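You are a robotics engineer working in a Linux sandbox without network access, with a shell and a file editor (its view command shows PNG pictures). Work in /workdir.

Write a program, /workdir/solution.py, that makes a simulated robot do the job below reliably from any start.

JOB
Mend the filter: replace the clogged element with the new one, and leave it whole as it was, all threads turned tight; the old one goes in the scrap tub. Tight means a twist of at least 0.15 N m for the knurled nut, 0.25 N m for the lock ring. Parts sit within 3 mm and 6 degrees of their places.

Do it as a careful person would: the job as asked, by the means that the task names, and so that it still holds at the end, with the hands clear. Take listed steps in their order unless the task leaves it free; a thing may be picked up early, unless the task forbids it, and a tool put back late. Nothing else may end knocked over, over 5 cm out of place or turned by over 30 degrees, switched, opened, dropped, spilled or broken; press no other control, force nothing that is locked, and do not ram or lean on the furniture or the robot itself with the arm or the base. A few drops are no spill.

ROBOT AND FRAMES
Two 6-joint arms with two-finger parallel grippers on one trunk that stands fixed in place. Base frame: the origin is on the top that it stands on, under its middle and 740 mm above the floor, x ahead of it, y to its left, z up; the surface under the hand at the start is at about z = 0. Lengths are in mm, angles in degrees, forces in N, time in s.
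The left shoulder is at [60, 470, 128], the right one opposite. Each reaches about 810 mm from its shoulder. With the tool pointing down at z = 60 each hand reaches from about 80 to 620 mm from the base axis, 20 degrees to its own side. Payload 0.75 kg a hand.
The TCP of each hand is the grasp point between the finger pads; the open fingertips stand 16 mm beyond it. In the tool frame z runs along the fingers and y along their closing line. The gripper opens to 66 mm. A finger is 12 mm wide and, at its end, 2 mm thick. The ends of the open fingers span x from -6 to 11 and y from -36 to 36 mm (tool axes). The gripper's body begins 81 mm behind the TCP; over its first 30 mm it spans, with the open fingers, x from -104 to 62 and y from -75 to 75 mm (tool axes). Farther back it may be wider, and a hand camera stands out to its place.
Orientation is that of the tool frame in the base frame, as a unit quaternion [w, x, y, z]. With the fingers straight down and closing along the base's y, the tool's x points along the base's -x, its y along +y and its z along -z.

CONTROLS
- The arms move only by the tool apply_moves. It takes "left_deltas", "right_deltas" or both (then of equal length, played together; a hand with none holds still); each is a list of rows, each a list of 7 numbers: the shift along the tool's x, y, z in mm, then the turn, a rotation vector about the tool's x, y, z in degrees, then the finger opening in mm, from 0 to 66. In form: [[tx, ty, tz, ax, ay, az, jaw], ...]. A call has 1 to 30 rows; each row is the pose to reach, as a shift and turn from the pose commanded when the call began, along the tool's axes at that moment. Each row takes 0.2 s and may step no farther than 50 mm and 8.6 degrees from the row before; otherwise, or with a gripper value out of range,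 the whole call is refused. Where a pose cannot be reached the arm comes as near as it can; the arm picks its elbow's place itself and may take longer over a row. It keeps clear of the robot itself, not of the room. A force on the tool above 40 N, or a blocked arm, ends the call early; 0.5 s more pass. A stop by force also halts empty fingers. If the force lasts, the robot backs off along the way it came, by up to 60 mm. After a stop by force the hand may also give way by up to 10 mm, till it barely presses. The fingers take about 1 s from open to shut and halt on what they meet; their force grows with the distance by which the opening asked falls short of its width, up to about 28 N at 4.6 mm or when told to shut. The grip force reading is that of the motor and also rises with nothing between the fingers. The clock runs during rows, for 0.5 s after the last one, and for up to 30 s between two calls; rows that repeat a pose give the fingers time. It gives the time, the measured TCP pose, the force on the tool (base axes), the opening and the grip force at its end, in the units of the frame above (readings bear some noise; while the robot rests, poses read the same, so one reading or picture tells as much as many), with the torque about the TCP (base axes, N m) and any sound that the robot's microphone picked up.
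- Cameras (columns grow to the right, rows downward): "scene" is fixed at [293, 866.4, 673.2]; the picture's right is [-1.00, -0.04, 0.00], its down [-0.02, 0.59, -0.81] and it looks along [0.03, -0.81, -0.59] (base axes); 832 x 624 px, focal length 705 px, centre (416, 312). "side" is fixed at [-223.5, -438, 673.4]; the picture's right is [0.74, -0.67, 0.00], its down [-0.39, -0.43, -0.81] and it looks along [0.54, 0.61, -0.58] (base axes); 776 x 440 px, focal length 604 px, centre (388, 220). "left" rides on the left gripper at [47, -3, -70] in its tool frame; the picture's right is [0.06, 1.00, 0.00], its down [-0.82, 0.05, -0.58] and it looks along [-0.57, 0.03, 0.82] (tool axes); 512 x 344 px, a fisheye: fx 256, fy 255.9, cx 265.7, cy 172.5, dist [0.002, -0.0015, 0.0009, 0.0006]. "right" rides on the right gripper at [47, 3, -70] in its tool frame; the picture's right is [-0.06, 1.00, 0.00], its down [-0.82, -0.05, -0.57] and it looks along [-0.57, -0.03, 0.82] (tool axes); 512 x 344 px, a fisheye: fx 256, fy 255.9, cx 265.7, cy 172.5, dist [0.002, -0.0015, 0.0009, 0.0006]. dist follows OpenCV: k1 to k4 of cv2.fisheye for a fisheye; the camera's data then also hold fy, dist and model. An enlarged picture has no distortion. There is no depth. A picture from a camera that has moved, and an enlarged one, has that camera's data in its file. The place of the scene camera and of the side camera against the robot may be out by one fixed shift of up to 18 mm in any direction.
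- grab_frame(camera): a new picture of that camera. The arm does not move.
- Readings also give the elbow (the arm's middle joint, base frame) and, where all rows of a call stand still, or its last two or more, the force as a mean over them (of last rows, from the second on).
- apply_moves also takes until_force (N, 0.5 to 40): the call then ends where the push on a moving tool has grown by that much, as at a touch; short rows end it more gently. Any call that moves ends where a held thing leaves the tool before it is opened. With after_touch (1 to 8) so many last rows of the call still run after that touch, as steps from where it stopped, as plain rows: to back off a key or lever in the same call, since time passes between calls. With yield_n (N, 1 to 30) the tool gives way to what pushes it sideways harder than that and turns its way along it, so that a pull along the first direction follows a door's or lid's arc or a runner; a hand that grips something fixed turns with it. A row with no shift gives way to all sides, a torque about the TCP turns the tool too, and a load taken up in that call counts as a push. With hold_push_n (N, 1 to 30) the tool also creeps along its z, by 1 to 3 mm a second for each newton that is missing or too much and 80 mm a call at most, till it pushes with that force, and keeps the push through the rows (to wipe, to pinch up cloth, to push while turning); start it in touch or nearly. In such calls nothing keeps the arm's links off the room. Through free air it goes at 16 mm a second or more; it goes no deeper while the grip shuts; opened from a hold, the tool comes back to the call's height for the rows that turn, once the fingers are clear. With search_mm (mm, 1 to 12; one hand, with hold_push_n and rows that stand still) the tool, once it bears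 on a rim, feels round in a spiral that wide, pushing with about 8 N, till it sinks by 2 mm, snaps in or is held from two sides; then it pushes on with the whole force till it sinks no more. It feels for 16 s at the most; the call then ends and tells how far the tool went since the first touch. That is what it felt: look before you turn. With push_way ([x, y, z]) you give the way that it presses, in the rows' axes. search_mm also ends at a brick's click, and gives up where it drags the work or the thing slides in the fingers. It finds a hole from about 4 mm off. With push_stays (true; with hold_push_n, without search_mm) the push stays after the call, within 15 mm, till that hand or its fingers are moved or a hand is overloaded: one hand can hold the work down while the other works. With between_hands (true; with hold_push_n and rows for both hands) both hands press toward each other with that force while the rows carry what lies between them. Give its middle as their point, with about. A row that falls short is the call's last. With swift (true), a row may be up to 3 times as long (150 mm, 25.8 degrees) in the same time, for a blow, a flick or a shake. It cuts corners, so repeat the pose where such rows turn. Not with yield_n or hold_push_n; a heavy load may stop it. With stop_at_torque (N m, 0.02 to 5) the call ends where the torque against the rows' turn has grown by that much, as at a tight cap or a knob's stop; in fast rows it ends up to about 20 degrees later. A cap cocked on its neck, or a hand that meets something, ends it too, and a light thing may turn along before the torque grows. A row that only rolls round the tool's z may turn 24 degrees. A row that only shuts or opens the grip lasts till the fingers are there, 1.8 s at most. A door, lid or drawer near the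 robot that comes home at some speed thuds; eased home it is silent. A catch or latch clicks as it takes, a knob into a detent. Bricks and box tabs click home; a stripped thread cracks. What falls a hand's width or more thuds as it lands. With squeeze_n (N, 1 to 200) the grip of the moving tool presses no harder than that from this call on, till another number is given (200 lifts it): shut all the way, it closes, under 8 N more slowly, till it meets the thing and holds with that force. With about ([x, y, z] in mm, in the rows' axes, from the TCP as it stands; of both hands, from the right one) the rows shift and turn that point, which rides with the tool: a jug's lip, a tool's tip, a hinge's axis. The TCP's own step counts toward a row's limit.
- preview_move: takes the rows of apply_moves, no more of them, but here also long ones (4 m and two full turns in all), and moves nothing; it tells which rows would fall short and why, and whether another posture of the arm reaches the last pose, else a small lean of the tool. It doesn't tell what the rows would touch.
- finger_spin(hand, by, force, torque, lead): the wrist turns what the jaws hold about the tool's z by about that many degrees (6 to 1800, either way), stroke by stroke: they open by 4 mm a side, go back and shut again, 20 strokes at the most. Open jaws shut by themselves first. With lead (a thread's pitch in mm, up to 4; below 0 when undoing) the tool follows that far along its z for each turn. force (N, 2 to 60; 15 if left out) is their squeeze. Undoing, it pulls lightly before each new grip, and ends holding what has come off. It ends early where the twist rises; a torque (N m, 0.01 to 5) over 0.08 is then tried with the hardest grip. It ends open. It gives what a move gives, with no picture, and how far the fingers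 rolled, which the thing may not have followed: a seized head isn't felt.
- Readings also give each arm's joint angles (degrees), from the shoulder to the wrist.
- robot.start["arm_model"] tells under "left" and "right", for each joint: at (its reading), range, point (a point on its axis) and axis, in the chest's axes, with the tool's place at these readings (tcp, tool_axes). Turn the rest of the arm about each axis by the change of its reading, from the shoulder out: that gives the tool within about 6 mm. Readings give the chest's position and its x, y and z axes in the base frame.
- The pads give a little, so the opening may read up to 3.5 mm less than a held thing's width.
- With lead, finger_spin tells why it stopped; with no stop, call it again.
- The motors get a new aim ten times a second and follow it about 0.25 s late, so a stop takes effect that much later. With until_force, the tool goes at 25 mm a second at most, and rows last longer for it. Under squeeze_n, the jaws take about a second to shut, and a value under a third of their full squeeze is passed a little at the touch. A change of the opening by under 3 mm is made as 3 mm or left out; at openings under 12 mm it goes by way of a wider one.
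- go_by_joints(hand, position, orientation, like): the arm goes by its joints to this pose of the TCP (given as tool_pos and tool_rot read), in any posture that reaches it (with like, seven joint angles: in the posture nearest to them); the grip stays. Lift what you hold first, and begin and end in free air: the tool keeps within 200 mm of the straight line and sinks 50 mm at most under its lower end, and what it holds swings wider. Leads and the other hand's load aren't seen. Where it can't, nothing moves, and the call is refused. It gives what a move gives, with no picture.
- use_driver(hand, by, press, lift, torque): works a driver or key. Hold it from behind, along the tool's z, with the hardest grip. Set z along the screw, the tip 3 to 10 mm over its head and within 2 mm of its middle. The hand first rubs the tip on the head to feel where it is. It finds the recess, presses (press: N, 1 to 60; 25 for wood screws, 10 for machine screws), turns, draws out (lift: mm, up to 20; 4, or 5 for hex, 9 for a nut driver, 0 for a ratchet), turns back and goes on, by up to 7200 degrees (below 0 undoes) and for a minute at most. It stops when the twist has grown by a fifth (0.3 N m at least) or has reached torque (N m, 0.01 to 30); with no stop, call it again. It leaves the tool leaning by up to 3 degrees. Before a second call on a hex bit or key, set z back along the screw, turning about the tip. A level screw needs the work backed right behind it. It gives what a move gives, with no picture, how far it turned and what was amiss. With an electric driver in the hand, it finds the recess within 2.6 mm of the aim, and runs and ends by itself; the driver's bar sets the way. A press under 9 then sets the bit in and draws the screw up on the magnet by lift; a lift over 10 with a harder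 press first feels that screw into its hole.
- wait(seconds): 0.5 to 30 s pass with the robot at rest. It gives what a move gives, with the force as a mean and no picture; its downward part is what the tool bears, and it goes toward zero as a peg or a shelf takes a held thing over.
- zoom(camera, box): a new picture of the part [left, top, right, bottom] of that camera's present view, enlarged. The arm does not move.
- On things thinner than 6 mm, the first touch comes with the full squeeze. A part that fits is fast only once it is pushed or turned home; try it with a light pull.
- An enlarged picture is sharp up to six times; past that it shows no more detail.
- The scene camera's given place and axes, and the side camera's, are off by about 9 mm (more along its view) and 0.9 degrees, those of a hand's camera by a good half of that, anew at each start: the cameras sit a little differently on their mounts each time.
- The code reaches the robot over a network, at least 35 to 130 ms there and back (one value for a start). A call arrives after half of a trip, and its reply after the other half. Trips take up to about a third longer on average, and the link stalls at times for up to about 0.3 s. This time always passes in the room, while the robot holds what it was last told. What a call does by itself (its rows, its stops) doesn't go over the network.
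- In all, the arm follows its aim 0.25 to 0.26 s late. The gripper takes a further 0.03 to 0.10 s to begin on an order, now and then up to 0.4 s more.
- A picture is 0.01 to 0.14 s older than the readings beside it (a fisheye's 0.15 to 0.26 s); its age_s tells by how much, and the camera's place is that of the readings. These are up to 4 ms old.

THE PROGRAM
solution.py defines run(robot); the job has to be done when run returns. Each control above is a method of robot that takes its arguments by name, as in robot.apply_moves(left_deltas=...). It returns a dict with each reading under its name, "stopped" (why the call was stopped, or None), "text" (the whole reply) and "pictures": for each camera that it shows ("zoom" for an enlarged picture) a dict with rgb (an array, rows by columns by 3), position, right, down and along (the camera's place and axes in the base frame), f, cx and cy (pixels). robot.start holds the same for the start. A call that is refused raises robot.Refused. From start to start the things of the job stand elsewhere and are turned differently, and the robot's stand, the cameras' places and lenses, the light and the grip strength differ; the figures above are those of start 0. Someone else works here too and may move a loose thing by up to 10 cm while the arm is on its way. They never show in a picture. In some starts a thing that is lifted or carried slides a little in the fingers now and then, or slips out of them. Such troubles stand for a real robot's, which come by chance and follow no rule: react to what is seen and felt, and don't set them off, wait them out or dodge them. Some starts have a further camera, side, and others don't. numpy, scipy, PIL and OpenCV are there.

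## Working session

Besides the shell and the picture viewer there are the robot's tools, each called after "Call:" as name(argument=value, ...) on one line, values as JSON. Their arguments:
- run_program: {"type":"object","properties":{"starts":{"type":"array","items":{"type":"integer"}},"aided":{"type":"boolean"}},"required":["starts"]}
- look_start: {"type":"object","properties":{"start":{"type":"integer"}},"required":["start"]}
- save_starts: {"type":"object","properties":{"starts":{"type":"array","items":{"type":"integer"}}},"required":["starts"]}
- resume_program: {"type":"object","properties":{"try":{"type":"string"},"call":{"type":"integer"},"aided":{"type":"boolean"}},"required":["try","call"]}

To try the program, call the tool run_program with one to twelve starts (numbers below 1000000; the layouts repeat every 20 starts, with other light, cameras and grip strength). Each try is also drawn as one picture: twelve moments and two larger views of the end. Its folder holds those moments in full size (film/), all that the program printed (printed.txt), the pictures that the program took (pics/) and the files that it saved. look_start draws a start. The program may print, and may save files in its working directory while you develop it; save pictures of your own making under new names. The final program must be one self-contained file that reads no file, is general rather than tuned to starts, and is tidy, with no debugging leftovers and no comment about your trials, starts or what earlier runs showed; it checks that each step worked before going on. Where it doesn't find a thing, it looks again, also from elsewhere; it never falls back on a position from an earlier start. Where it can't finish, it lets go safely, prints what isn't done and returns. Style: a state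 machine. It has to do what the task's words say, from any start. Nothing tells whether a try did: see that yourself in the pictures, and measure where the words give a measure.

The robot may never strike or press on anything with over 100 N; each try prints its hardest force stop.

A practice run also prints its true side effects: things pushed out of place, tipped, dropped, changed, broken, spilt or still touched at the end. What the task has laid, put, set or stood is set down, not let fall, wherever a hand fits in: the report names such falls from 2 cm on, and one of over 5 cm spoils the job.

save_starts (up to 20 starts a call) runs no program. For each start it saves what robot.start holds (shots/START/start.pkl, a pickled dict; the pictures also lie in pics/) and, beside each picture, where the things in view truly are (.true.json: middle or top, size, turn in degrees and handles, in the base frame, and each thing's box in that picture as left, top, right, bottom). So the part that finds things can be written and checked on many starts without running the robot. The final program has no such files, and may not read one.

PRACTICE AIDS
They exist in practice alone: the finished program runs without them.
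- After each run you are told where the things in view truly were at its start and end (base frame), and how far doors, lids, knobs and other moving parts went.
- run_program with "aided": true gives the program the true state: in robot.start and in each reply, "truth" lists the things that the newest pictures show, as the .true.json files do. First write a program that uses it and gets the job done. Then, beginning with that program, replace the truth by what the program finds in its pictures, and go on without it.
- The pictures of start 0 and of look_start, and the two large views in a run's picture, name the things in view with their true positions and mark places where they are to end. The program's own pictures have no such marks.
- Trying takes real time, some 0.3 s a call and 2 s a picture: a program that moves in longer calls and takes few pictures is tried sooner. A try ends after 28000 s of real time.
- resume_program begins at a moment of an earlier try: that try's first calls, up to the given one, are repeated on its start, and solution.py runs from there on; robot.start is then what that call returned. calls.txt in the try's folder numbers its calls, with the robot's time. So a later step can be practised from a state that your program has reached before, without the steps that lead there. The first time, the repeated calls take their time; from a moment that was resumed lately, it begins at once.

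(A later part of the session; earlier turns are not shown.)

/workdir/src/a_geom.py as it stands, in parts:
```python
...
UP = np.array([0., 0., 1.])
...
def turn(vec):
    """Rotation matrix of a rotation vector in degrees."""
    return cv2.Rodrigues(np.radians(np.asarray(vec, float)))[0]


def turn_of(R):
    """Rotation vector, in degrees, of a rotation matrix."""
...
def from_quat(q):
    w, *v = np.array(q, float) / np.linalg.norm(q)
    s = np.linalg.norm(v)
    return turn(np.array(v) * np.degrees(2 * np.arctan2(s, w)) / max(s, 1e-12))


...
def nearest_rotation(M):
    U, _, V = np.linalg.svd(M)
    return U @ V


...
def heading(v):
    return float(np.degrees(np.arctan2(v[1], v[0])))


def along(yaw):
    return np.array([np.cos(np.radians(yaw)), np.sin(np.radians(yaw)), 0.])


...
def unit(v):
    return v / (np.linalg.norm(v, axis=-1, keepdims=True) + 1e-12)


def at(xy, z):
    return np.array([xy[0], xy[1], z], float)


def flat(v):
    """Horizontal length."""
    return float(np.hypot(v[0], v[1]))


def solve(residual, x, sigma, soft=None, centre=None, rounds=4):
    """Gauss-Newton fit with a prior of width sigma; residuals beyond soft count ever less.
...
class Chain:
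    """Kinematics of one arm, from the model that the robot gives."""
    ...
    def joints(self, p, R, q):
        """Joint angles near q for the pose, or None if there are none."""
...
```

View /tmp/m1.png

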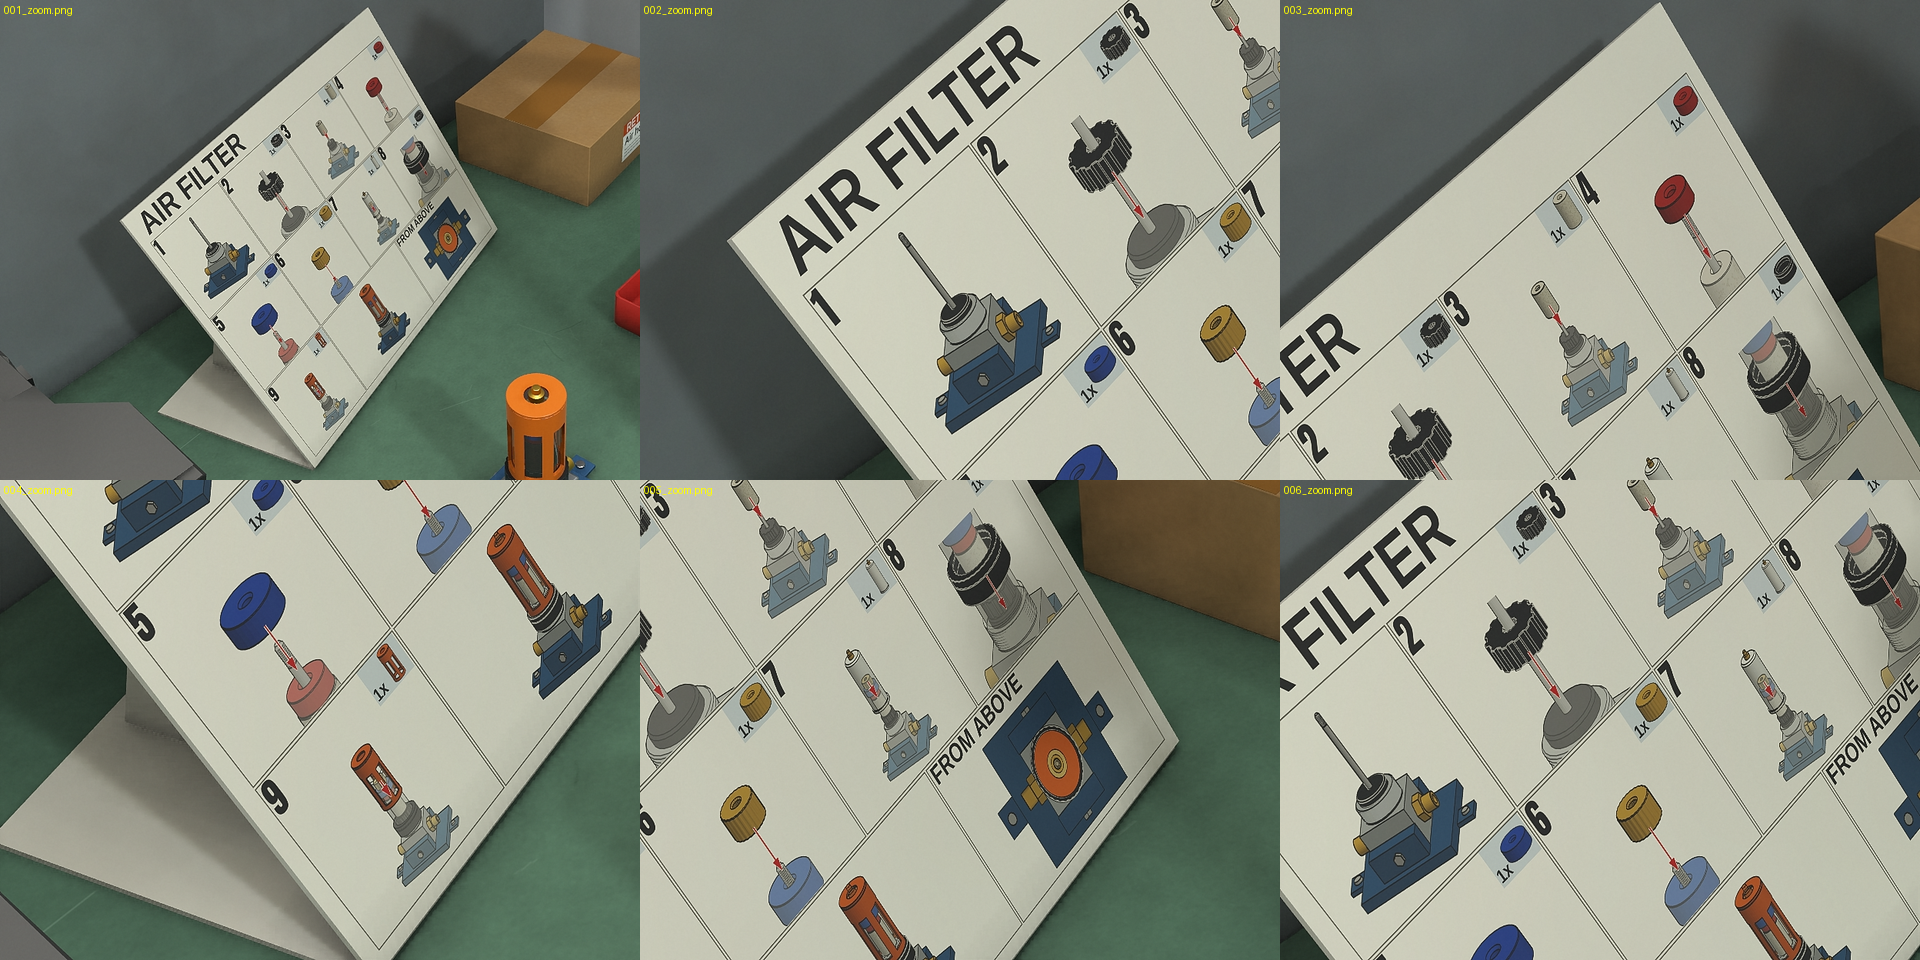

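View /tmp/m.png

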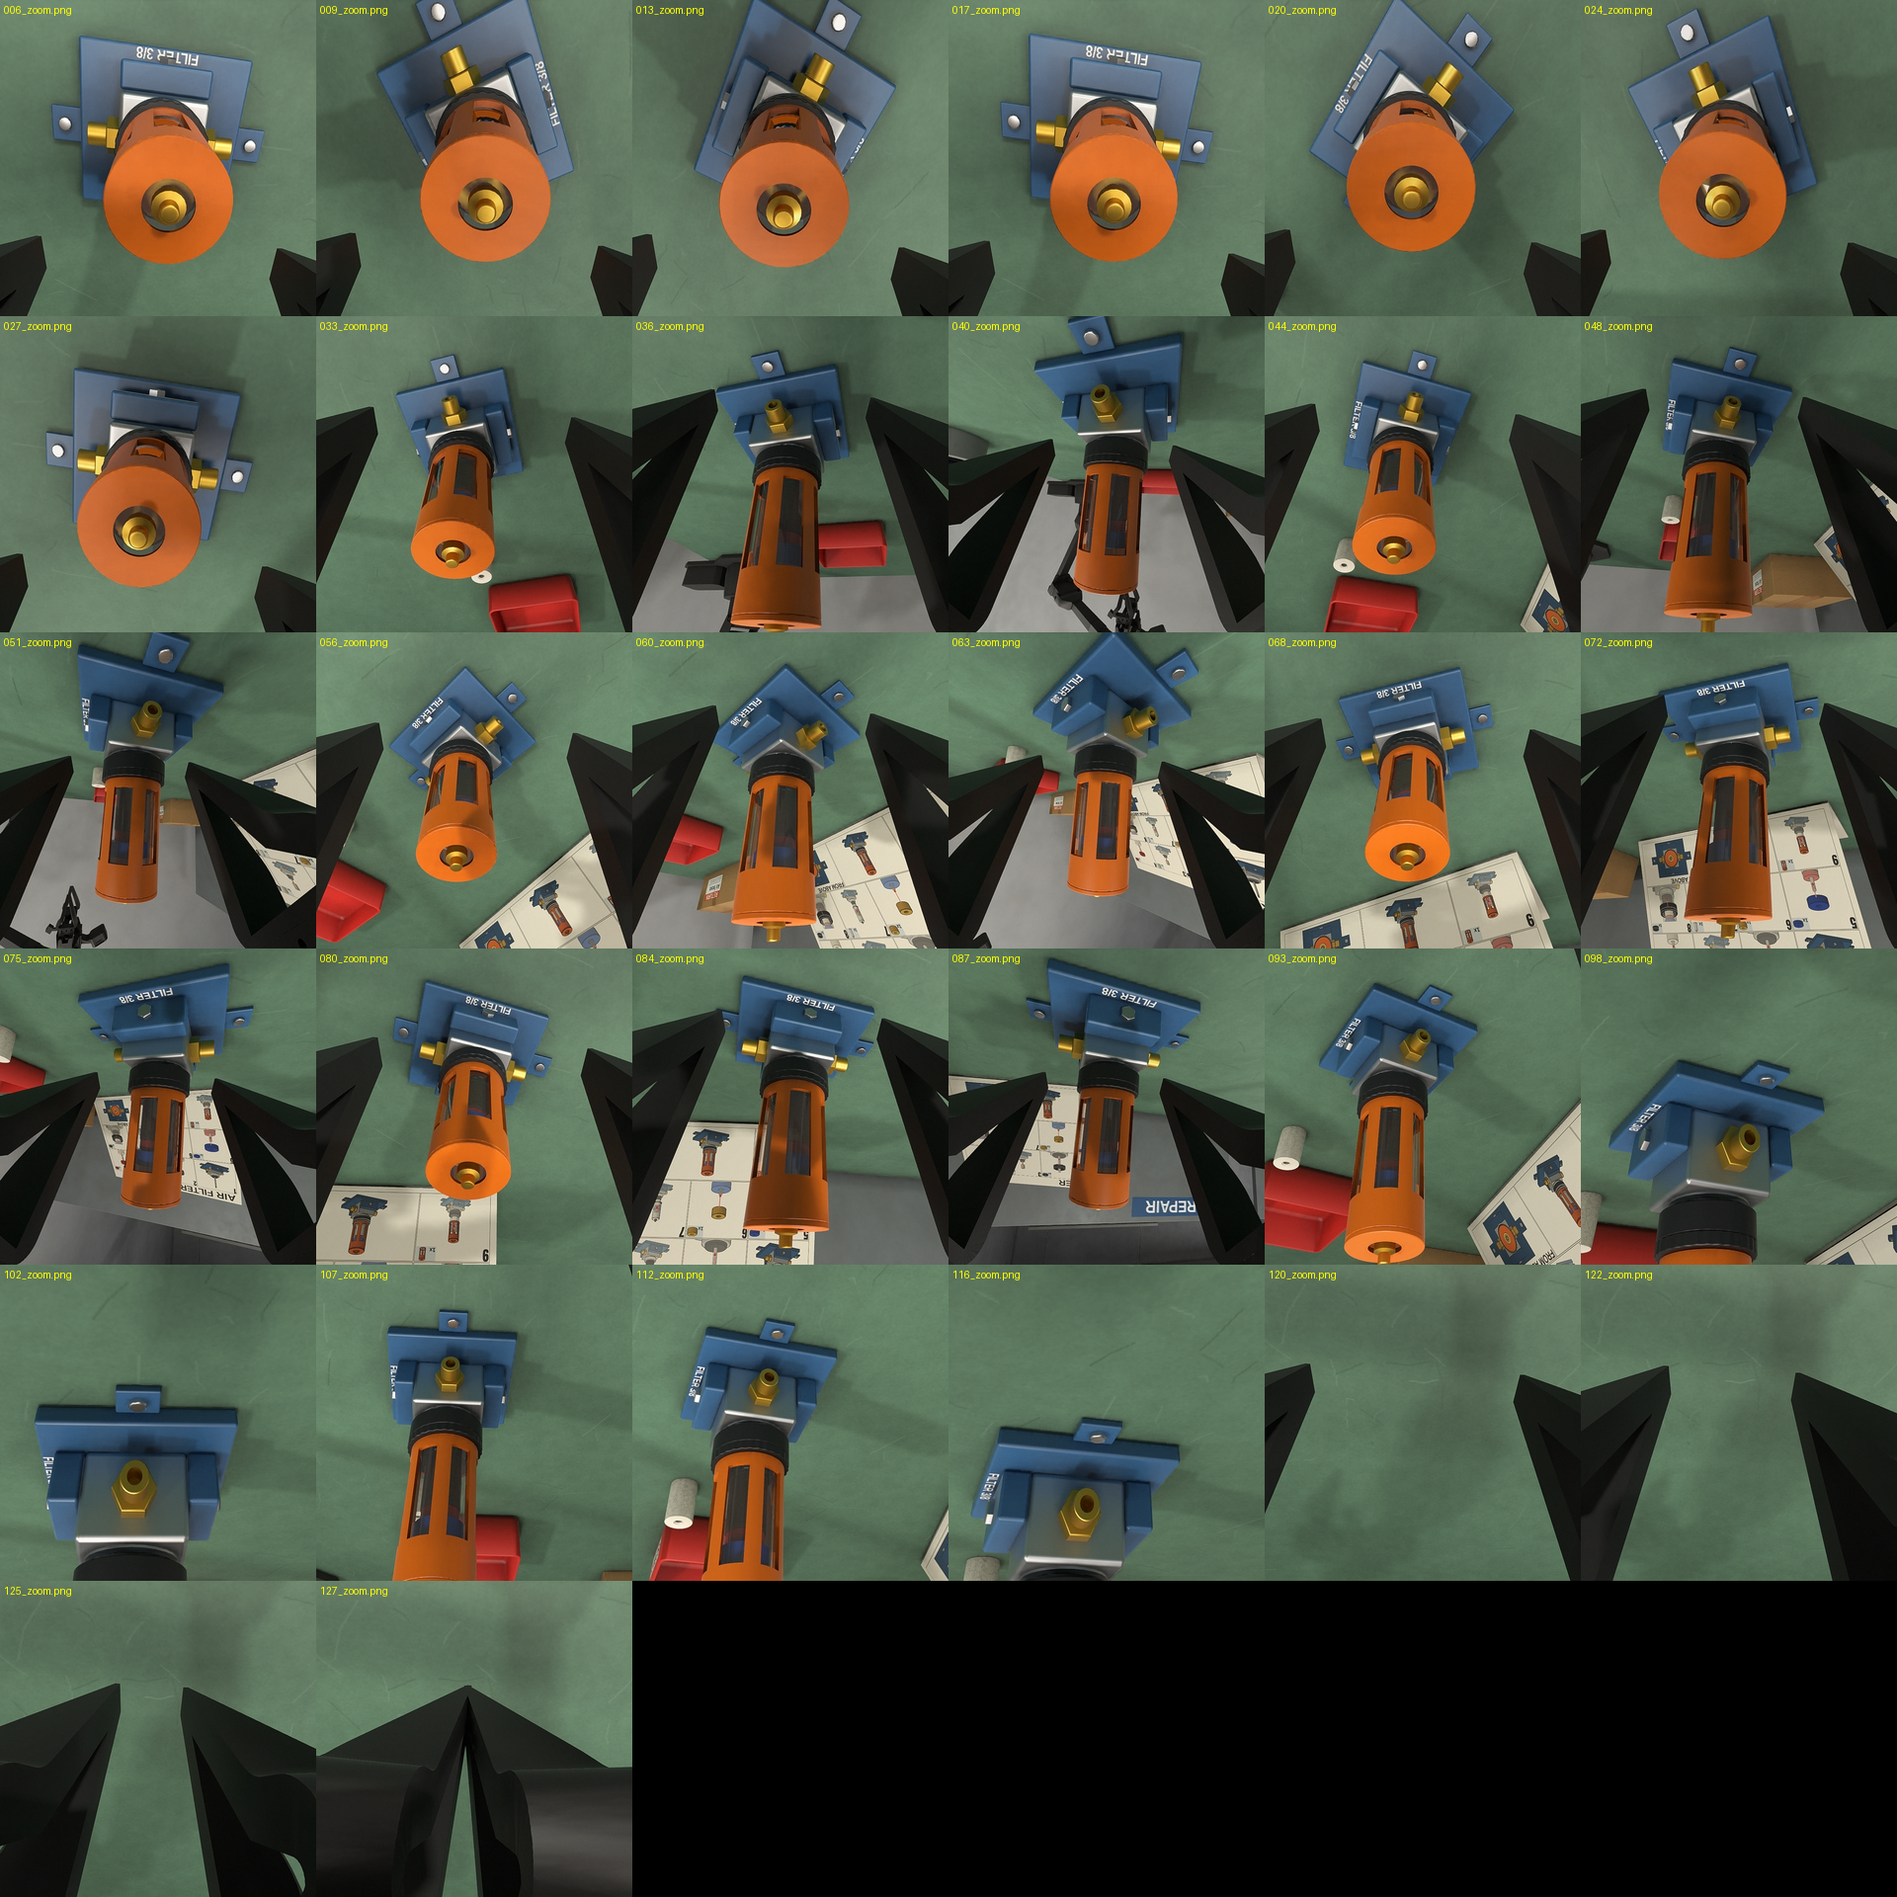

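```bash
cd /workdir && cat dev/e2.py && python3 - <<'E'
import pickle,numpy as np
np.set_printoptions(precision=3,suppress=True,linewidth=200)
s=pickle.load(open('shots/0/start.pkl','rb'))
print({k:(v if k not in('pictures','text','arm_model') else '...') for k,v in s.items()})
print({k:v for k,v in s['pictures']['left'].items() if k!='rgb'})
print(s['arm_model'])
log=pickle.load(open('runs/005_start4/log.pkl','rb'))
e=[e for e in log if e['kind']=='pic'][0]
print({k:v for k,v in e['pic'].items() if k!='rgb'}); print(e['r'])
E
```

```text
def run(robot):
    L = Arm(robot, 'left'); Rr = Arm(robot, 'right')
    F = np.array(truth(robot.start, 'bowl guard')['centre']); F[2] = 0
    LOG.append(dict(kind='start', start={k: v for k, v in robot.start.items()}))
    Rr.joints([250, -400, 330], DOWN); Rr.show('right')
    L.joints(F + [0, 0, 270], DOWN); L.show('j')
    def look(tag, L=L):
        L.take(robot.wait(seconds=0.5)); L.show(tag)
        c = hand_cam(robot, L)
        pts = np.array([proj_fish(c, F + d) for d in ([55, 60, 0], [-55, 60, 0], [55, -60, 0], [-55, -60, 0], [0, 83, 0], [0, -83, 0], [25, 25, 176], [-25, -25, 176], [25, -25, 176], [-25, 25, 176])])
        lo, hi = pts.min(0) - 22, pts.max(0) + 22
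        L.zoom([max(lo[0], 0), max(lo[1], 0), min(hi[0], 512), min(hi[1], 344)], tag)
    for yaw in (0, 60, 110, 0, -60, -120, -180):
        L.move(F + [0, 0, 250], ori(yaw)); look(f'y{yaw}')
    L.move(F + [0, 0, 250], ori(-90))
    for yaw in (-110, -80, -50, -20, 10):
        L.move(F + Rz(yaw) @ [-100, 0, 230], ori(yaw, 0)); look(f'y{yaw} t0')
        L.move(F + Rz(yaw) @ [-110, 0, 130], ori(yaw, 15)); look(f'y{yaw} t15')
        L.move(F + Rz(yaw) @ [-75, 0, 100], ori(yaw, 45)); look(f'y{yaw} t45')
        L.move(F + Rz(yaw) @ [-100, 0, 230], ori(yaw, 0))
    for xy, z in (([200, 300], 200), ([200, 300], 60), ([330, 330], 60), ([330, 330], 200), ([250, 400], 200), ([250, 400], 60)):
        d = F[:2] - xy; yaw = np.degrees(np.arctan2(d[1], d[0]))
        L.move([*xy, max(z, L.cp[2])], ori(yaw)); L.move([*xy, z]); look(f'park {xy} {z}')
    L.move([250, 400, 200], ori(0))
    for jaw in (66, 40, 20, 0):
        L.move(jaw=jaw, hold=5); L.show(f'jaw {jaw}')
        L.zoom([150, 80, 380, 260], f'jaw {jaw}')
    save()
{'stopped': None, 'text': '...', 'time': 0.0, 'left_tool_pos': [261.2, 125.1, 324.2], 'left_tool_rot': [-0.005, 0.002, 1.0, 0.009], 'left_ft_force': [-0.5, 0.7, 0.5], 'left_moment': [0.01, 0.03, 0.0], 'left_finger_gap': 66.0, 'left_finger_force': 0.0, 'left_joint angles': [59.7, 13.4, 0.0, 53.4, 0.0, 114.3, 59.4], 'left_elbow': [123.9, 359.9, 406.0], 'right_tool_pos': [272.1, -95.8, 324.2], 'right_tool_rot': [-0.005, -0.004, 1.0, -0.009], 'right_ft_force': [-0.1, 1.1, -0.8], 'right_moment': [-0.03, 0.04, 0.0], 'right_finger_gap': 66.0, 'right_finger_force': 0.0, 'right_joint angles': [60.4, 22.4, 0.0, 39.5, 0.1, 119.2, 60.0], 'right_elbow': [143.9, -323.2, 382.9], 'chest position': [-0.1, 0.0, 128.1], 'chest axes': [[1.0, 0.0, 0.0], [0.0, 1.0, 0.0], [0.0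, 0.0, 1.0]], 'pictures': '...', 'arm_model': '...'}
{'position': array([214.9, 121.3, 394.8]), 'right': array([-0.054,  0.998,  0.018]), 'down': array([0.823, 0.034, 0.567]), 'along': array([ 0.565,  0.045, -0.824]), 'f': 256.0, 'cx': 265.7, 'cy': 172.5, 'fy': 255.9, 'dist': array([ 0.002, -0.002,  0.001,  0.001]), 'model': 'fisheye', 'age_s': 0.256}
{'left': {'at': [59.74, 13.43, 0.0, 53.41, 0.02, 114.34, 59.45], 'range': [[-175.0, 175.0], [-104.0, 70.0], [0.0, 0.0], [2.0, 178.0], [-175.0, 175.0], [-105.0, 126.0], [-175.0, 175.0]], 'point': [[60.0, 470.0, -48.0], [60.0, 470.0, 0.0], [60.0, 470.0, 0.0], [124.3, 359.8, 278.0], [217.0, 200.9, 356.6], [263.3, 121.5, 395.9], [262.2, 123.4, 291.2]], 'axis': [[0.0, 0.0, -1.0], [0.8637, 0.504, 0.0], [0.0, 0.0, 0.0], [0.8637, 0.504, 0.0], [-0.4634, 0.7942, -0.3932], [0.8638, 0.5038, -0.0004], [0.0108, -0.0178, 0.9998]], 'slides': [False, False, False, False, False, False, False], 'tcp': [261.2, 125.1, 196.2], 'tool_axes': [[-0.9999, 0.0043, 0.0101], [0.0045, 0.9998, 0.0177], [-0.01, 0.0178, -0.9998]]}, 'right': {'at': [60.42, 22.42, 0.0, 39.5, 0.09, 119.25, 60.04], 'range': [[-175.0, 175.0], [-104.0, 70.0], [0.0, 0.0], [2.0, 178.0], [-175.0, 175.0], [-105.0, 126.0], [-175.0, 175.0]], 'point': [[60.0, -470.0, -48.0], [60.0, -470.0, 0.0], [60.0, -470.0, 0.0], [143.7, -322.6, 254.7], [230.8, -169.2, 348.8], [274.3, -92.4, 395.9], [273.1, -94.2, 291.1]], 'axis': [[0.0, 0.0, 1.0], [-0.8696, 0.4937, 0.0], [0.0, 0.0, 0.0], [-0.8696, 0.4937, 0.0], [0.4356, 0.7673, 0.4707], [-0.87, 0.493, 0.0015], [-0.0113, -0.017, -0.9998]], 'slides': [False, False, False, False, False, False, False], 'tcp': [272.1, -95.8, 196.2], 'tool_axes': [[-0.9999, -0.0066, 0.0106], [-0.0068, 0.9998, -0.0169], [-0.0105, -0.017, -0.9998]]}}
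{'position': array([276.3,  42.9, 302.5]), 'right': array([-0.057,  0.998,  0.033]), 'down': array([0.831, 0.029, 0.556]), 'along': array([ 0.554,  0.059, -0.831]), 'f': 567.7, 'cx': 273.4, 'cy': 496.0, 'age_s': 0.213}
{'stopped': None, 'text': 'time: 5.4\nleft_tool_pos: [321.8, 47.6, 231.0]\nleft_tool_rot: [-0.012, 0.002, 1.0, 0.017]\nleft_ft_force: [6.8, -10.9, 4.0]\nleft_mean force: [6.84, -10.81, 4.23]\nleft_moment: [0.05, 0.08, -0.08]\nleft_finger_gap: 65.9\nleft_finger_force: 0.0\nleft_joint angles: [58.1, 34.4, 0.0, 38.5, 0.2, 109.5, 58.0]\nleft_elbow: [175.1, 285.1, 342.1]\nright_tool_pos: [251.4, -398.6, 327.1]\nright_tool_rot: [-0.007, 0.0, 1.0, -0.004]\nright_ft_force: [2.7, 1.3, 3.1]\nright_mean force: [2.41, 1.52, 3.04]\nright_moment: [0.03, 0.04, -0.09]\nright_finger_gap: 65.9\nright_finger_force: 0.0\nright_joint angles: [20.5, -25.3, 0.0, 95.4, -0.1, 110.9, 20.5]\nright_elbow: [-9.9, -496.1, 424.9]\nchest position: [-0.0, 0.0, 127.9]\nchest axes: [[1.0, 0.0, 0.0], [0.0, 1.0, 0.0], [0.0, 0.0, 1.0]]', 'time': 5.4, 'left_tool_pos': [321.8, 47.6, 231.0], 'left_tool_rot': [-0.012, 0.002, 1.0, 0.017], 'left_ft_force': [6.8, -10.9, 4.0], 'left_mean force': [6.84, -10.81, 4.23], 'left_moment': [0.05, 0.08, -0.08], 'left_finger_gap': 65.9, 'left_finger_force': 0.0, 'left_joint angles': [58.1, 34.4, 0.0, 38.5, 0.2, 109.5, 58.0], 'left_elbow': [175.1, 285.1, 342.1], 'right_tool_pos': [251.4, -398.6, 327.1], 'right_tool_rot': [-0.007, 0.0, 1.0, -0.004], 'right_ft_force': [2.7, 1.3, 3.1], 'right_mean force': [2.41, 1.52, 3.04], 'right_moment': [0.03, 0.04, -0.09], 'right_finger_gap': 65.9, 'right_finger_force': 0.0, 'right_joint angles': [20.5, -25.3, 0.0, 95.4, -0.1, 110.9, 20.5], 'right_elbow': [-9.9, -496.1, 424.9], 'chest position': [-0.0, 0.0, 127.9], 'chest axes':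 [[1.0, 0.0, 0.0], [0.0, 1.0, 0.0], [0.0, 0.0, 1.0]], 'truth': [{'name': 'swirl vane', 'centre': [320.0, 50.0, 76.0], 'size': [35.0, 35.0, 12.0], 'yaw': -90.0, 'tilt': 0, 'foot_top_z': [70.0, 82.0]}, {'name': 'new element', 'centre': [292.0, -149.0, 18.0], 'size': [28.0, 28.0, 36.0], 'yaw': -142.0, 'tilt': 0, 'foot_top_z': [0.0, 36.0]}, {'name': 'end seal', 'centre': [320.0, 50.0, 122.0], 'size': [27.0, 27.0, 9.0], 'yaw': -90.0, 'tilt': 0, 'foot_top_z': [118.0, 127.0]}, {'name': 'baffle disc', 'centre': [320.0, 50.0, 133.0], 'size': [35.0, 35.0, 12.0], 'yaw': -90.0, 'tilt': 0, 'foot_top_z': [127.0, 139.0]}, {'name': 'clear filter bowl', 'centre': [320.0, 50.0, 120.0], 'size': [50.0, 50.0, 112.0], 'yaw': -90.0, 'tilt': 0, 'foot_top_z': [64.0, 176.0]}, {'name': 'lock ring', 'centre': [320.0, 50.0, 64.0], 'size': [59.0, 59.0, 19.0], 'yaw': -90.0, 'tilt': 0, 'foot_top_z': [55.0, 74.0]}, {'name': 'bowl guard', 'centre': [320.0, 50.0, 121.0], 'size': [52.0, 52.0, 92.0], 'yaw': -90.0, 'tilt': 0, 'foot_top_z': [75.0, 167.0]}, {'name': 'clogged element', 'centre': [320.0, 50.0, 100.0], 'size': [28.0, 28.0, 36.0], 'yaw': -90.0, 'tilt': 0, 'foot_top_z': [82.0, 118.0]}, {'name': 'scrap tub', 'top': [350.0, -280.0, 4.0], 'size': [114.0, 114.0], 'yaw': -90.0}, {'name': 'scrap tub', 'centre': [350.0, -280.0, 23.0], 'size': [130.0, 130.0, 45.0], 'yaw': -90.0, 'tilt': 0, 'foot_top_z': [0.0, 45.0]}, {'name': 'leaflet', 'centre': [669.0, -45.0, 133.0], 'size': [420.0, 193.0, 265.0], 'yaw': -77.0, 'tilt': 0, 'foot_top_z': [0.0, 265.0]}]}
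```

```bash
cd /workdir && cat > src/b_vision.py <<'E'


# ---------------------------------------------------------------- pictures

# Colours as tests on log red/green (u), log blue/green (v) and log brightness (w), each against the table's.
COLOURS = {
    'table': lambda u, v, w: np.hypot(u, v) < 0.13,
    'blue': lambda u, v, w: (v > 0.25) & (u < 0.15),
    'orange': lambda u, v, w: (u > 0.6) & (v < -0.1),
}


class Camera:
    """Projection of one picture."""

    def __init__(self, picture):
        self.f = picture['f']
        self.centre = np.array([picture['cx'], picture['cy']]) - 0.5
        self.size = np.array(picture['rgb'].shape[1::-1])
        self.fisheye = picture.get('model') == 'fisheye'
        self.p = np.array(picture['position'], float)
        self.R = nearest_rotation(np.array([picture['right'], picture['down'], picture['along']]).T)

    def project(self, points):
        d = (points - self.p) @ self.R
        if self.fisheye:
            r = np.hypot(d[..., :1], d[..., 1:2]) + 1e-9
            return self.centre + self.f * d[..., :2] / r * np.arctan2(r, d[..., 2:])
        return self.centre + self.f * d[..., :2] / np.maximum(d[..., 2:], 1)

    def ray(self, pixels):
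        """Directions through pixels of a picture without distortion."""
        xy = (np.asarray(pixels, float) - self.centre) / self.f
        return unit(np.concatenate([xy, np.ones_like(xy[..., :1])], axis=-1) @ self.R.T)

    def shows(self, pixels, margin=0):
        return ((pixels >= margin) & (pixels <= self.size - 1 - margin)).all(-1)


class View(Camera):
    """A picture with its colours classed."""

    def __init__(self, picture):
        super().__init__(picture)
        self.image = picture['rgb'].astype(np.float32)
        log = np.log(cv2.GaussianBlur(self.image, (0, 0), 0.8) + 8)
        tones = np.dstack([log[..., 0] - log[..., 1], log[..., 2] - log[..., 1], log[..., 1]])
        green = (tones[..., 0] < -0.12) & (np.abs(tones[..., 1] + 0.15) < 0.25) & (tones[..., 2] > 3.7)
        self.tones = tones - (np.median(tones[green], axis=0) if green.sum() > 50 else [-0.3, -0.2, 4.7])
        self.masks = {}

    def mask(self, name):
        """Pixels of a colour: 'blue', 'not blue' or 'blue or table'."""
        if name not in self.masks:
            if name.startswith('not '):
                self.masks[name] = 1 - self.mask(name[4:])
            else:
                tests = [COLOURS[c](*np.moveaxis(self.tones, 2, 0)) for c in name.split(' or ')]
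                self.masks[name] = np.any(tests, axis=0).astype(np.float32)
        return self.masks[name]

    @staticmethod
    def sample(image, pixels):
        xy = pixels.reshape(-1, 2).astype(np.float32)
        rows = np.resize(xy, (len(xy) // 1000 + 1, 1000, 2))
        values = cv2.remap(image, rows, None, cv2.INTER_LINEAR, borderMode=cv2.BORDER_CONSTANT)
        return values.reshape(-1, *image.shape[2:])[:len(xy)].reshape(*pixels.shape[:-1], *image.shape[2:])

    def colour_at(self, name, points):
        return self.sample(self.mask(name), self.project(points))

    def edges(self, pixels, normals, inside, outside, reach):
        """Shifts along the normals to the edge between two colours, and where there is one."""
        steps = np.arange(-reach - 6, reach + 6.01, 0.5)
        lines = pixels[:, None] + normals[:, None] * steps[:, None]
        k = np.arange(12, len(steps) - 12)
        a, b = (np.cumsum(self.sample(self.mask(c), lines), 1) for c in (inside, outside))
        fits = np.minimum(a[:, k - 3] - a[:, k - 9], b[:, k + 9] - b[:, k + 3]) > 3.6
        rgb = self.sample(self.image, lines)
        contrast = np.linalg.norm(rgb[:, k + 2] - rgb[:, k - 2], axis=2)
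        best = k[np.argmax(fits * (contrast + 20) * (1 - 0.3 * np.abs(steps[k]) / reach), 1)]
        profile = rgb[np.arange(len(best))[:, None], best[:, None] + np.arange(-7, 8)]
        inner = profile[:, :4].mean(1, keepdims=True)
        jump = profile[:, -4:].mean(1, keepdims=True) - inner
        share = ((profile[:, 3:12] - inner) * jump).sum(2) / ((jump ** 2).sum(2) + 1e-6)
        shifts = steps[best] + (4.5 - np.clip(share, 0, 1).sum(1)) / 2
        return shifts, fits.any(1) & self.shows(pixels + normals * shifts[:, None], 6)


# ---------------------------------------------------------------- outlines

class Edge:
    """Points along an outline, with tangents, outward directions and the colours on its two sides."""

    def __init__(self, points, tangents, outward, inside, outside):
        self.points = points
        self.tangents, self.outward = (np.broadcast_to(v, points.shape) for v in (tangents, outward))
        self.inside, self.outside = inside, outside

    def where(self, keep):
        return Edge(self.points[keep], self.tangents[keep], self.outward[keep], self.inside, self.outside)


def line(a, b, outward, count, inside, outside):
    a, b = np.array(a, float), np.array(b, float)
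    points = a + (b - a) * (np.arange(count)[:, None] + 0.5) / count
    return Edge(points, unit(b - a), np.array(outward, float), inside, outside)


def around(count):
    angles = np.arange(count) * 2 * np.pi / count
    return np.c_[np.cos(angles), np.sin(angles), np.zeros(count)]


def circle(radius, z, inside, outside, count=72):
    out = around(count)
    return Edge(radius * out + z * UP, np.cross(UP, out), out, inside, outside)


def facing_eye(edge, eye):
    return ((eye - edge.points) * edge.outward).sum(1) > 0


def cylinder(eye, radius, foot, top, inside, outside):
    """Silhouette of a cylinder about the z axis, seen from eye: its top rim, its foot's rim and its two sides."""
    upper, lower = circle(radius, top, inside, outside), circle(radius, foot, inside, outside)
    edges = [upper.where(facing_eye(upper, eye) != (eye[2] > top)), lower.where(facing_eye(lower, eye) != (eye[2] < foot))]
    if flat(eye) > 1.1 * radius:
        for side in (1, -1):
            out = along(heading(eye) + side * np.degrees(np.arccos(radius / flat(eye))))
            count = int(np.clip((top - foot) / 2, 3, 24))
            edges.append(line(at(radius * out, foot), at(radius * out, top), out, count, inside, outside))
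    return edges


def plate_outline(eye):
    """Silhouette of the filter's base plate and of its two tabs."""
    edges = []

    def face(a, b, out, height, count):
        z = 0 if (eye[:2] - a) @ out > 0 else height
        edges.append(line(at(a, z), at(b, z), at(out, 0), count, 'blue', 'table'))

    (x, y, z), (tab_x, tab_y, tab_z) = PLATE, TAB
    for s in (1, -1):
        face([s * x, 3 - y], [s * x, y - 3], [s, 0], z, 30)
        face([2 - tab_x, s * tab_y], [tab_x - 2, s * tab_y], [0, s], tab_z, 8)
        for r in (1, -1):
            face([r * (tab_x + 3), s * y], [r * (x - 3), s * y], [0, s], z, 12)
            face([r * tab_x, s * (y + 3)], [r * tab_x, s * (tab_y - 2)], [r, 0], tab_z, 6)
    return edges


class Fit:
    """Pose of an outline fitted to a view. Shifts count along the frame's axes, turns about its pivot."""

    def __init__(self, view, outline, p, R, sigma, reaches=(12, 6, 4), frame=np.eye(3), pivot=0.):
        self.view, self.frame, self.start = view, frame, (np.array(p, float), R)
        self.pivot = pivot * R[:, 2]
        self.x = np.zeros(6)
        for reach in reaches:
            points, pixels, normals = self.measure(outline, reach)
            noise = max(0.5, reach / 6)
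            self.x, self.information = solve(
                lambda x: ((self.pixels(points, x) - pixels) * normals).sum(1) / noise, self.x, sigma, soft=1, rounds=3)
        self.misses = np.abs(((self.pixels(points, self.x) - pixels) * normals).sum(1))
        self.count = int((self.misses < 1.5).sum())
        self.share = self.count / max(self.tried, 1)
        self.p, self.R = self.pose(self.x)

    def pose(self, x):
        p, R = self.start
        Q = turn(self.frame @ x[3:])
        return p + self.frame @ x[:3] + self.pivot - Q @ self.pivot, Q @ R

    def pixels(self, points, x):
        p, R = self.pose(x)
        return self.view.project(p + points @ R.T)

    def measure(self, outline, reach):
        p, R = self.pose(self.x)
        found, self.tried = [(np.zeros((0, 3)), np.zeros((0, 2)), np.zeros((0, 2)))], 0
        for edge in outline(R.T @ (self.view.p - p)):
            edge = edge.where(self.view.shows(self.pixels(edge.points, self.x), 6))
            if not len(edge.points):
                continue
            pixels = self.pixels(edge.points, self.x)
            normals = unit(self.pixels(edge.points + 0.1 * edge.tangents, self.x) - pixels)[:, ::-1] * [1, -1]
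            outward = self.pixels(edge.points + 0.1 * edge.outward, self.x) - pixels
            normals *= np.sign((normals * outward).sum(1))[:, None]
            shifts, seen = self.view.edges(pixels, normals, edge.inside, edge.outside, reach)
            found.append((edge.points[seen], (pixels + normals * shifts[:, None])[seen], normals[seen]))
            self.tried += len(pixels)
        return map(np.concatenate, zip(*found))
E
cat > dev/cal4.py <<'E'
import pickle,sys
exec(open('src/a_geom.py').read()); exec(open('src/b_vision.py').read())
np.set_printoptions(precision=2, suppress=True, linewidth=200)
def filt(eye):
    e=plate_outline(eye)
    if eye[2]>200:
        c=circle(GR,GZ,'orange','not orange',90); e.append(c.where(~facing_eye(c,eye)))
        c=circle(HR,GZ,'not orange','orange',40); e.append(c.where(facing_eye(c,eye)))
    return e
def calib(s,F,show=False):
    log=pickle.load(open(f'runs/005_start{s}/log.pkl','rb')); st=log[0]['start']
    ch=Chain(st['arm_model']['left'],st['chest position'])
    c=Camera(st['pictures']['left']); p0,R0=np.array(st['left_tool_pos']),from_quat(st['left_tool_rot'])
    mp,mR=R0.T@(c.p-p0),R0.T@c.R
    sig=np.r_[3,1.5,1.5,4,2,4,3,3,6,.7,.7,.7,20,20,.01,0.02]; x=np.zeros(16); obs=[]
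    def cam(q,x):
        p,R=ch.pose(q+x[:6]); return p+R@(mp+x[6:9]),R@turn(x[9:12])@mR
    def res(x):
        out=[]
        for q,tp,tR,W in obs:
            p,R=cam(q,x); P=F+np.r_[x[12:14],0]; Q=turn([0,0,x[14]])
            # where the measured filter would lie
            fp,fR=p+R@tp*(1+x[15]),R@tR
            out.append(W@np.r_[fp+fR[:,2]*150*(1+x[15])-P-150*UP*(1+x[15]),turn_of(fR@Q.T)])
        return np.concatenate(out)
    E=[]
    for e in log:
        if e['kind']!='pic' or 'jaw' in e['tag']: continue
        r=e['r']; q=ch.joints(np.array(r['left_tool_pos']),from_quat(r['left_tool_rot']),np.array(r['left_joint angles'])[ch.live])
        V=View(e['pic']); V.p,V.R=cam(q,x)
        f=Fit(V,filt,F+np.r_[x[12:14],0],turn([0,0,x[14]]),[20,20,20,4,4,4] if len(obs)<3 else [5,5,5,1,1,1],(60,60,40,25,12,6,4) if len(obs)<3 else (25,12,6,4),pivot=150)
        C=np.linalg.inv(f.information)*2+np.diag([.5]*3+[.12]*3)**2
        if show: print(e['tag'].ljust(22),f.count,round(f.share,2),np.median(f.misses).round(2),f.x,np.sqrt(np.diag(C)))
        E.append(np.median(f.misses))
        if f.count>60: obs.append((q,V.R.T@(f.p-V.p),V.R.T@f.R,np.linalg.inv(np.linalg.cholesky(C))))
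        x,H=solve(res,x,sig,soft=3)
    print(s,x,'scale %.4f'%x[15],'rms',res(x).std().round(2),np.mean(E).round(3))
    return x
PLATE,TAB,GR,GZ,HR=(55,60,10),(11.4,82.45,4.8),26.25,169.6,11
for s,F in ((15,[320,150,0]),(4,[320,50,0]),(9,[270,150,0])): calib(s,np.array(F,float),s==15)
E
time python3 dev/cal4.py
```

```text
y0                     181 0.82 0.14 [-10.05   4.2   -9.05  -1.2    4.45  -2.15] [0.5  0.5  0.52 0.12 0.12 0.13]
y60                    137 0.71 0.19 [ 0.42 -0.82 -1.17 -0.27  0.03 -0.16] [0.5  0.51 0.53 0.13 0.12 0.16]
y110                   153 0.71 0.12 [ 0.25  0.33 -0.82  0.11  0.14  0.11] [0.5  0.51 0.53 0.13 0.12 0.14]
y0                     182 0.81 0.14 [ 0.37  0.01 -0.59  0.03  0.   -0.01] [0.5  0.5  0.52 0.12 0.12 0.13]
y-60                   169 0.8 0.17 [-0.3   0.16 -1.02  0.15  0.09  0.19] [0.5  0.5  0.52 0.12 0.12 0.14]
y-120                  178 0.77 0.13 [-0.18 -0.14 -0.78 -0.01  0.01  0.1 ] [0.5  0.5  0.52 0.12 0.12 0.14]
y-180                  199 0.88 0.22 [-0.3   0.07 -1.02  0.06 -0.02  0.  ] [0.5  0.5  0.53 0.12 0.12 0.14]
y-110 t0               167 0.77 0.17 [-1.33 -1.98 -0.89 -0.16  0.06  0.06] [0.52 0.58 0.56 0.16 0.13 0.16]
y-110 t15              83 0.56 0.16 [-0.46 -4.75 -2.25  0.41 -0.08 -0.05] [1.04 0.79 0.63 0.32 0.39 0.19]
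y-110 t45              72 0.51 0.15 [-2.67 -4.95 -1.2   0.11 -0.66 -0.07] [0.73 0.95 0.59 0.36 0.24 0.17]
y-80 t0                170 0.78 0.13 [ 0.41 -1.6  -5.23 -0.2  -0.05 -0.17] [0.51 0.59 0.55 0.16 0.13 0.16]
y-80 t15               86 0.58 0.53 [-0.05 -2.1  -2.32 -0.01 -0.21  0.05] [1.03 0.77 0.64 0.31 0.38 0.19]
y-80 t45               72 0.52 0.19 [ 0.9  -2.52 -1.94  0.11  0.56 -0.29] [0.72 1.   0.6  0.39 0.24 0.18]
y-50 t0                160 0.74 0.3 [ 2.7  -2.86 -6.6   0.07 -0.09  0.08] [0.56 0.57 0.57 0.14 0.15 0.16]
y-50 t15               91 0.61 0.16 [ 1.04 -2.97 -3.58  0.05 -0.14 -0.12] [0.88 0.68 0.62 0.25 0.35 0.2 ]
y-50 t45               64 0.53 0.17 [ 1.45 -3.73 -2.84  0.24 -0.16  0.24] [0.75 0.75 0.57 0.26 0.29 0.24]
y-20 t0                169 0.78 0.2 [ 1.44 -0.45 -4.75 -0.07 -0.06 -0.02] [0.58 0.51 0.54 0.13 0.15 0.15]
y-20 t15               106 0.72 0.13 [ 3.07 -0.53 -2.64 -0.2   0.16  0.02] [0.71 0.73 0.56 0.23 0.26 0.18]
y-20 t45               93 0.65 0.24 [ 3.78 -1.03 -1.86  0.06  0.45 -0.02] [0.7  0.64 0.54 0.19 0.27 0.19]
y10 t0                 170 0.78 0.16 [ 2.44  0.24 -5.04  0.05 -0.02 -0.01] [0.58 0.51 0.54 0.13 0.15 0.15]
y10 t15                101 0.68 0.19 [ 3.    0.28 -3.31  0.11 -0.15  0.01] [0.7  0.77 0.58 0.25 0.26 0.2 ]
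y10 t45                96 0.65 0.18 [ 2.63  0.65 -1.82 -0.1  -0.09 -0.23] [0.69 0.66 0.54 0.2  0.26 0.2 ]
park [200, 300] 200    131 0.61 0.19 [ 1.75 -2.44 -5.01  0.    0.08 -0.21] [0.6  0.62 0.53 0.16 0.18 0.18]
park [200, 300] 60     87 0.59 0.23 [ 2.53 -2.17 -2.75 -0.23  0.1  -0.15] [0.59 0.57 0.56 0.19 0.19 0.2 ]
park [330, 330] 60     79 0.53 0.71 [-0.3   2.13 -0.13 -2.48  0.22 -0.71] [0.7  0.64 0.52 0.26 0.21 0.15]
park [330, 330] 200    155 0.72 0.24 [ 0.23 -3.06 -3.99 -0.22  0.08  0.05] [0.51 0.65 0.52 0.19 0.13 0.16]
park [250, 400] 200    96 0.53 0.44 [-0.55  0.29  0.91  0.08 -0.43  0.71] [0.7  0.68 0.56 0.19 0.21 0.18]
park [250, 400] 60     85 0.57 0.3 [ 1.03 -5.33 -3.08 -0.36 -0.18  0.53] [0.59 0.63 0.55 0.18 0.17 0.17]
15 [ 1.18  0.28 -0.19 -4.02 -1.6   2.86 -0.98  0.12 -5.19  0.02 -0.31 -0.09  6.4   3.79  0.   -0.01] scale -0.0140 rms 1.48 0.223
4 [ 0.46 -0.15  0.27 -1.49 -0.69  3.26  2.16  1.38 -4.7  -0.37  0.37 -0.17  1.15  1.9   0.   -0.01] scale -0.0127 rms 2.52 0.23
9 [-1.34 -0.31 -0.49  4.23 -0.62  1.77 -1.8   2.58  7.02  0.37  1.06 -0.17  4.48 -3.4  -0.   -0.01] scale -0.0121 rms 1.64 0.202
real	0m12.450s
user	0m12.428s
sys	0m0.108s
```

```bash
cd /workdir && sed -i 's/^PLATE,TAB,GR,GZ,HR=.*/PLATE,TAB,GR,GZ,HR=(54.3,59.2,9.9),(11.25,81.4,4.7),25.9,167.35,10.85/; s/s==15)/s==4)/' dev/cal4.py && time python3 dev/cal4.py
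```

```text
15 [ 1.17  0.34 -0.27 -4.02 -1.59  2.84 -1.06  0.13 -5.01  0.02 -0.31 -0.09  6.73  3.63 -0.   -0.  ] scale -0.0018 rms 1.19 0.217
y0                     187 0.82 0.15 [ 0.38  0.09 -4.51 -0.54  1.27 -3.51] [0.5  0.5  0.52 0.12 0.12 0.13]
y60                    156 0.75 0.14 [ 0.89  4.18 -0.7   0.4  -0.2  -0.17] [0.5  0.51 0.52 0.13 0.12 0.14]
y110                   160 0.73 0.19 [-0.51 -0.22 -1.67 -0.07  0.11 -0.07] [0.5  0.51 0.53 0.13 0.12 0.14]
y0                     188 0.83 0.16 [ 0.47  0.03 -1.62 -0.02 -0.02  0.16] [0.5  0.5  0.52 0.12 0.12 0.13]
y-60                   175 0.77 0.17 [ 0.02 -0.35 -1.6  -0.12  0.11  0.25] [0.5  0.5  0.52 0.12 0.12 0.14]
y-120                  172 0.75 0.15 [ 0.14 -0.27 -1.51 -0.16 -0.04  0.21] [0.5  0.5  0.53 0.12 0.12 0.14]
y-180                  178 0.79 0.31 [ 0.04 -0.08 -1.34 -0.1  -0.07  0.01] [0.51 0.5  0.53 0.12 0.13 0.15]
y-110 t0               160 0.74 0.2 [-1.13 -0.03 -0.91 -0.14  0.24  0.08] [0.52 0.6  0.55 0.16 0.13 0.16]
y-110 t15              91 0.61 0.19 [-0.98 -1.14  0.36 -0.52 -0.39  0.13] [0.95 0.76 0.59 0.29 0.34 0.18]
y-110 t45              73 0.53 0.16 [-1.67 -4.23  0.22  0.07 -0.07 -0.1 ] [0.7  0.83 0.57 0.3  0.24 0.18]
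y-80 t0                172 0.79 0.21 [-0.06  0.12 -2.21 -0.08  0.19 -0.05] [0.51 0.6  0.55 0.17 0.13 0.16]
y-80 t15               84 0.57 0.48 [-2.81  2.52  1.85 -0.57 -1.31  0.79] [0.94 0.74 0.64 0.31 0.33 0.18]
y-80 t45               78 0.56 0.35 [ 0.79 -2.07 -0.56  0.16  0.49 -0.17] [0.74 0.98 0.59 0.39 0.24 0.17]
y-50 t0                156 0.72 0.33 [ 1.35 -1.7  -3.16  0.11  0.11  0.11] [0.56 0.59 0.57 0.15 0.15 0.16]
y-50 t15               84 0.57 0.11 [ 0.67 -1.   -1.57  0.07  0.21 -0.12] [0.86 0.69 0.61 0.26 0.35 0.2 ]
y-50 t45               82 0.58 0.23 [ 1.24 -1.06 -1.08 -0.02  0.03  0.11] [0.7  0.64 0.56 0.21 0.26 0.2 ]
y-20 t0                168 0.77 0.19 [-0.61 -0.04 -1.51  0.02 -0.19 -0.07] [0.59 0.51 0.55 0.13 0.16 0.15]
y-20 t15               99 0.67 0.19 [ 0.8   0.16 -0.92 -0.06  0.38 -0.1 ] [0.72 0.73 0.6  0.24 0.3  0.2 ]
y-20 t45               99 0.67 0.22 [ 0.9  -0.02 -0.32 -0.01  0.13 -0.01] [0.68 0.63 0.54 0.19 0.26 0.19]
y10 t0                 169 0.78 0.17 [-0.44 -0.3  -1.07  0.1  -0.19 -0.02] [0.59 0.51 0.54 0.13 0.16 0.15]
y10 t15                98 0.66 0.15 [ 0.76  0.13 -0.4  -0.05  0.22 -0.1 ] [0.67 0.73 0.57 0.23 0.24 0.19]
y10 t45                96 0.65 0.2 [ 0.51  0.21 -0.06 -0.16  0.08 -0.25] [0.68 0.65 0.53 0.19 0.25 0.19]
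park [200, 300] 200    116 0.59 0.17 [-0.82  0.51 -1.18 -0.31 -0.05 -0.21] [0.56 0.66 0.52 0.22 0.15 0.18]
park [200, 300] 60     87 0.59 0.14 [-0.39  0.03 -0.32 -0.02  0.13 -0.01] [0.56 0.65 0.55 0.17 0.16 0.19]
park [330, 330] 60     78 0.53 0.25 [ 0.28  0.18  0.26 -0.27  0.07  0.27] [0.6  0.65 0.53 0.29 0.17 0.17]
park [330, 330] 200    107 0.72 0.38 [-0.32  5.1   1.39 -2.46 -0.06  0.32] [0.77 0.66 0.63 0.2  0.26 0.18]
park [250, 400] 200    77 0.52 0.59 [ 1.11  7.74  2.31 -3.01  0.34 -0.15] [0.78 0.99 0.78 0.31 0.26 0.19]
park [250, 400] 60     82 0.55 0.21 [-0.29 -2.43 -0.92 -0.08  0.02  0.28] [0.56 0.72 0.54 0.17 0.16 0.17]
4 [ 0.44 -0.05  0.17 -1.49 -0.68  3.25  2.06  1.42 -4.73 -0.36  0.36 -0.17  1.46  1.66  0.   -0.  ] scale -0.0007 rms 1.69 0.228
9 [-1.35 -0.3  -0.5   4.23 -0.63  1.77 -1.77  2.57  7.09  0.37  1.04 -0.17  4.54 -3.47 -0.    0.  ] scale 0.0009 rms 1.62 0.202
real	0m12.250s
user	0m12.260s
sys	0m0.088s
```

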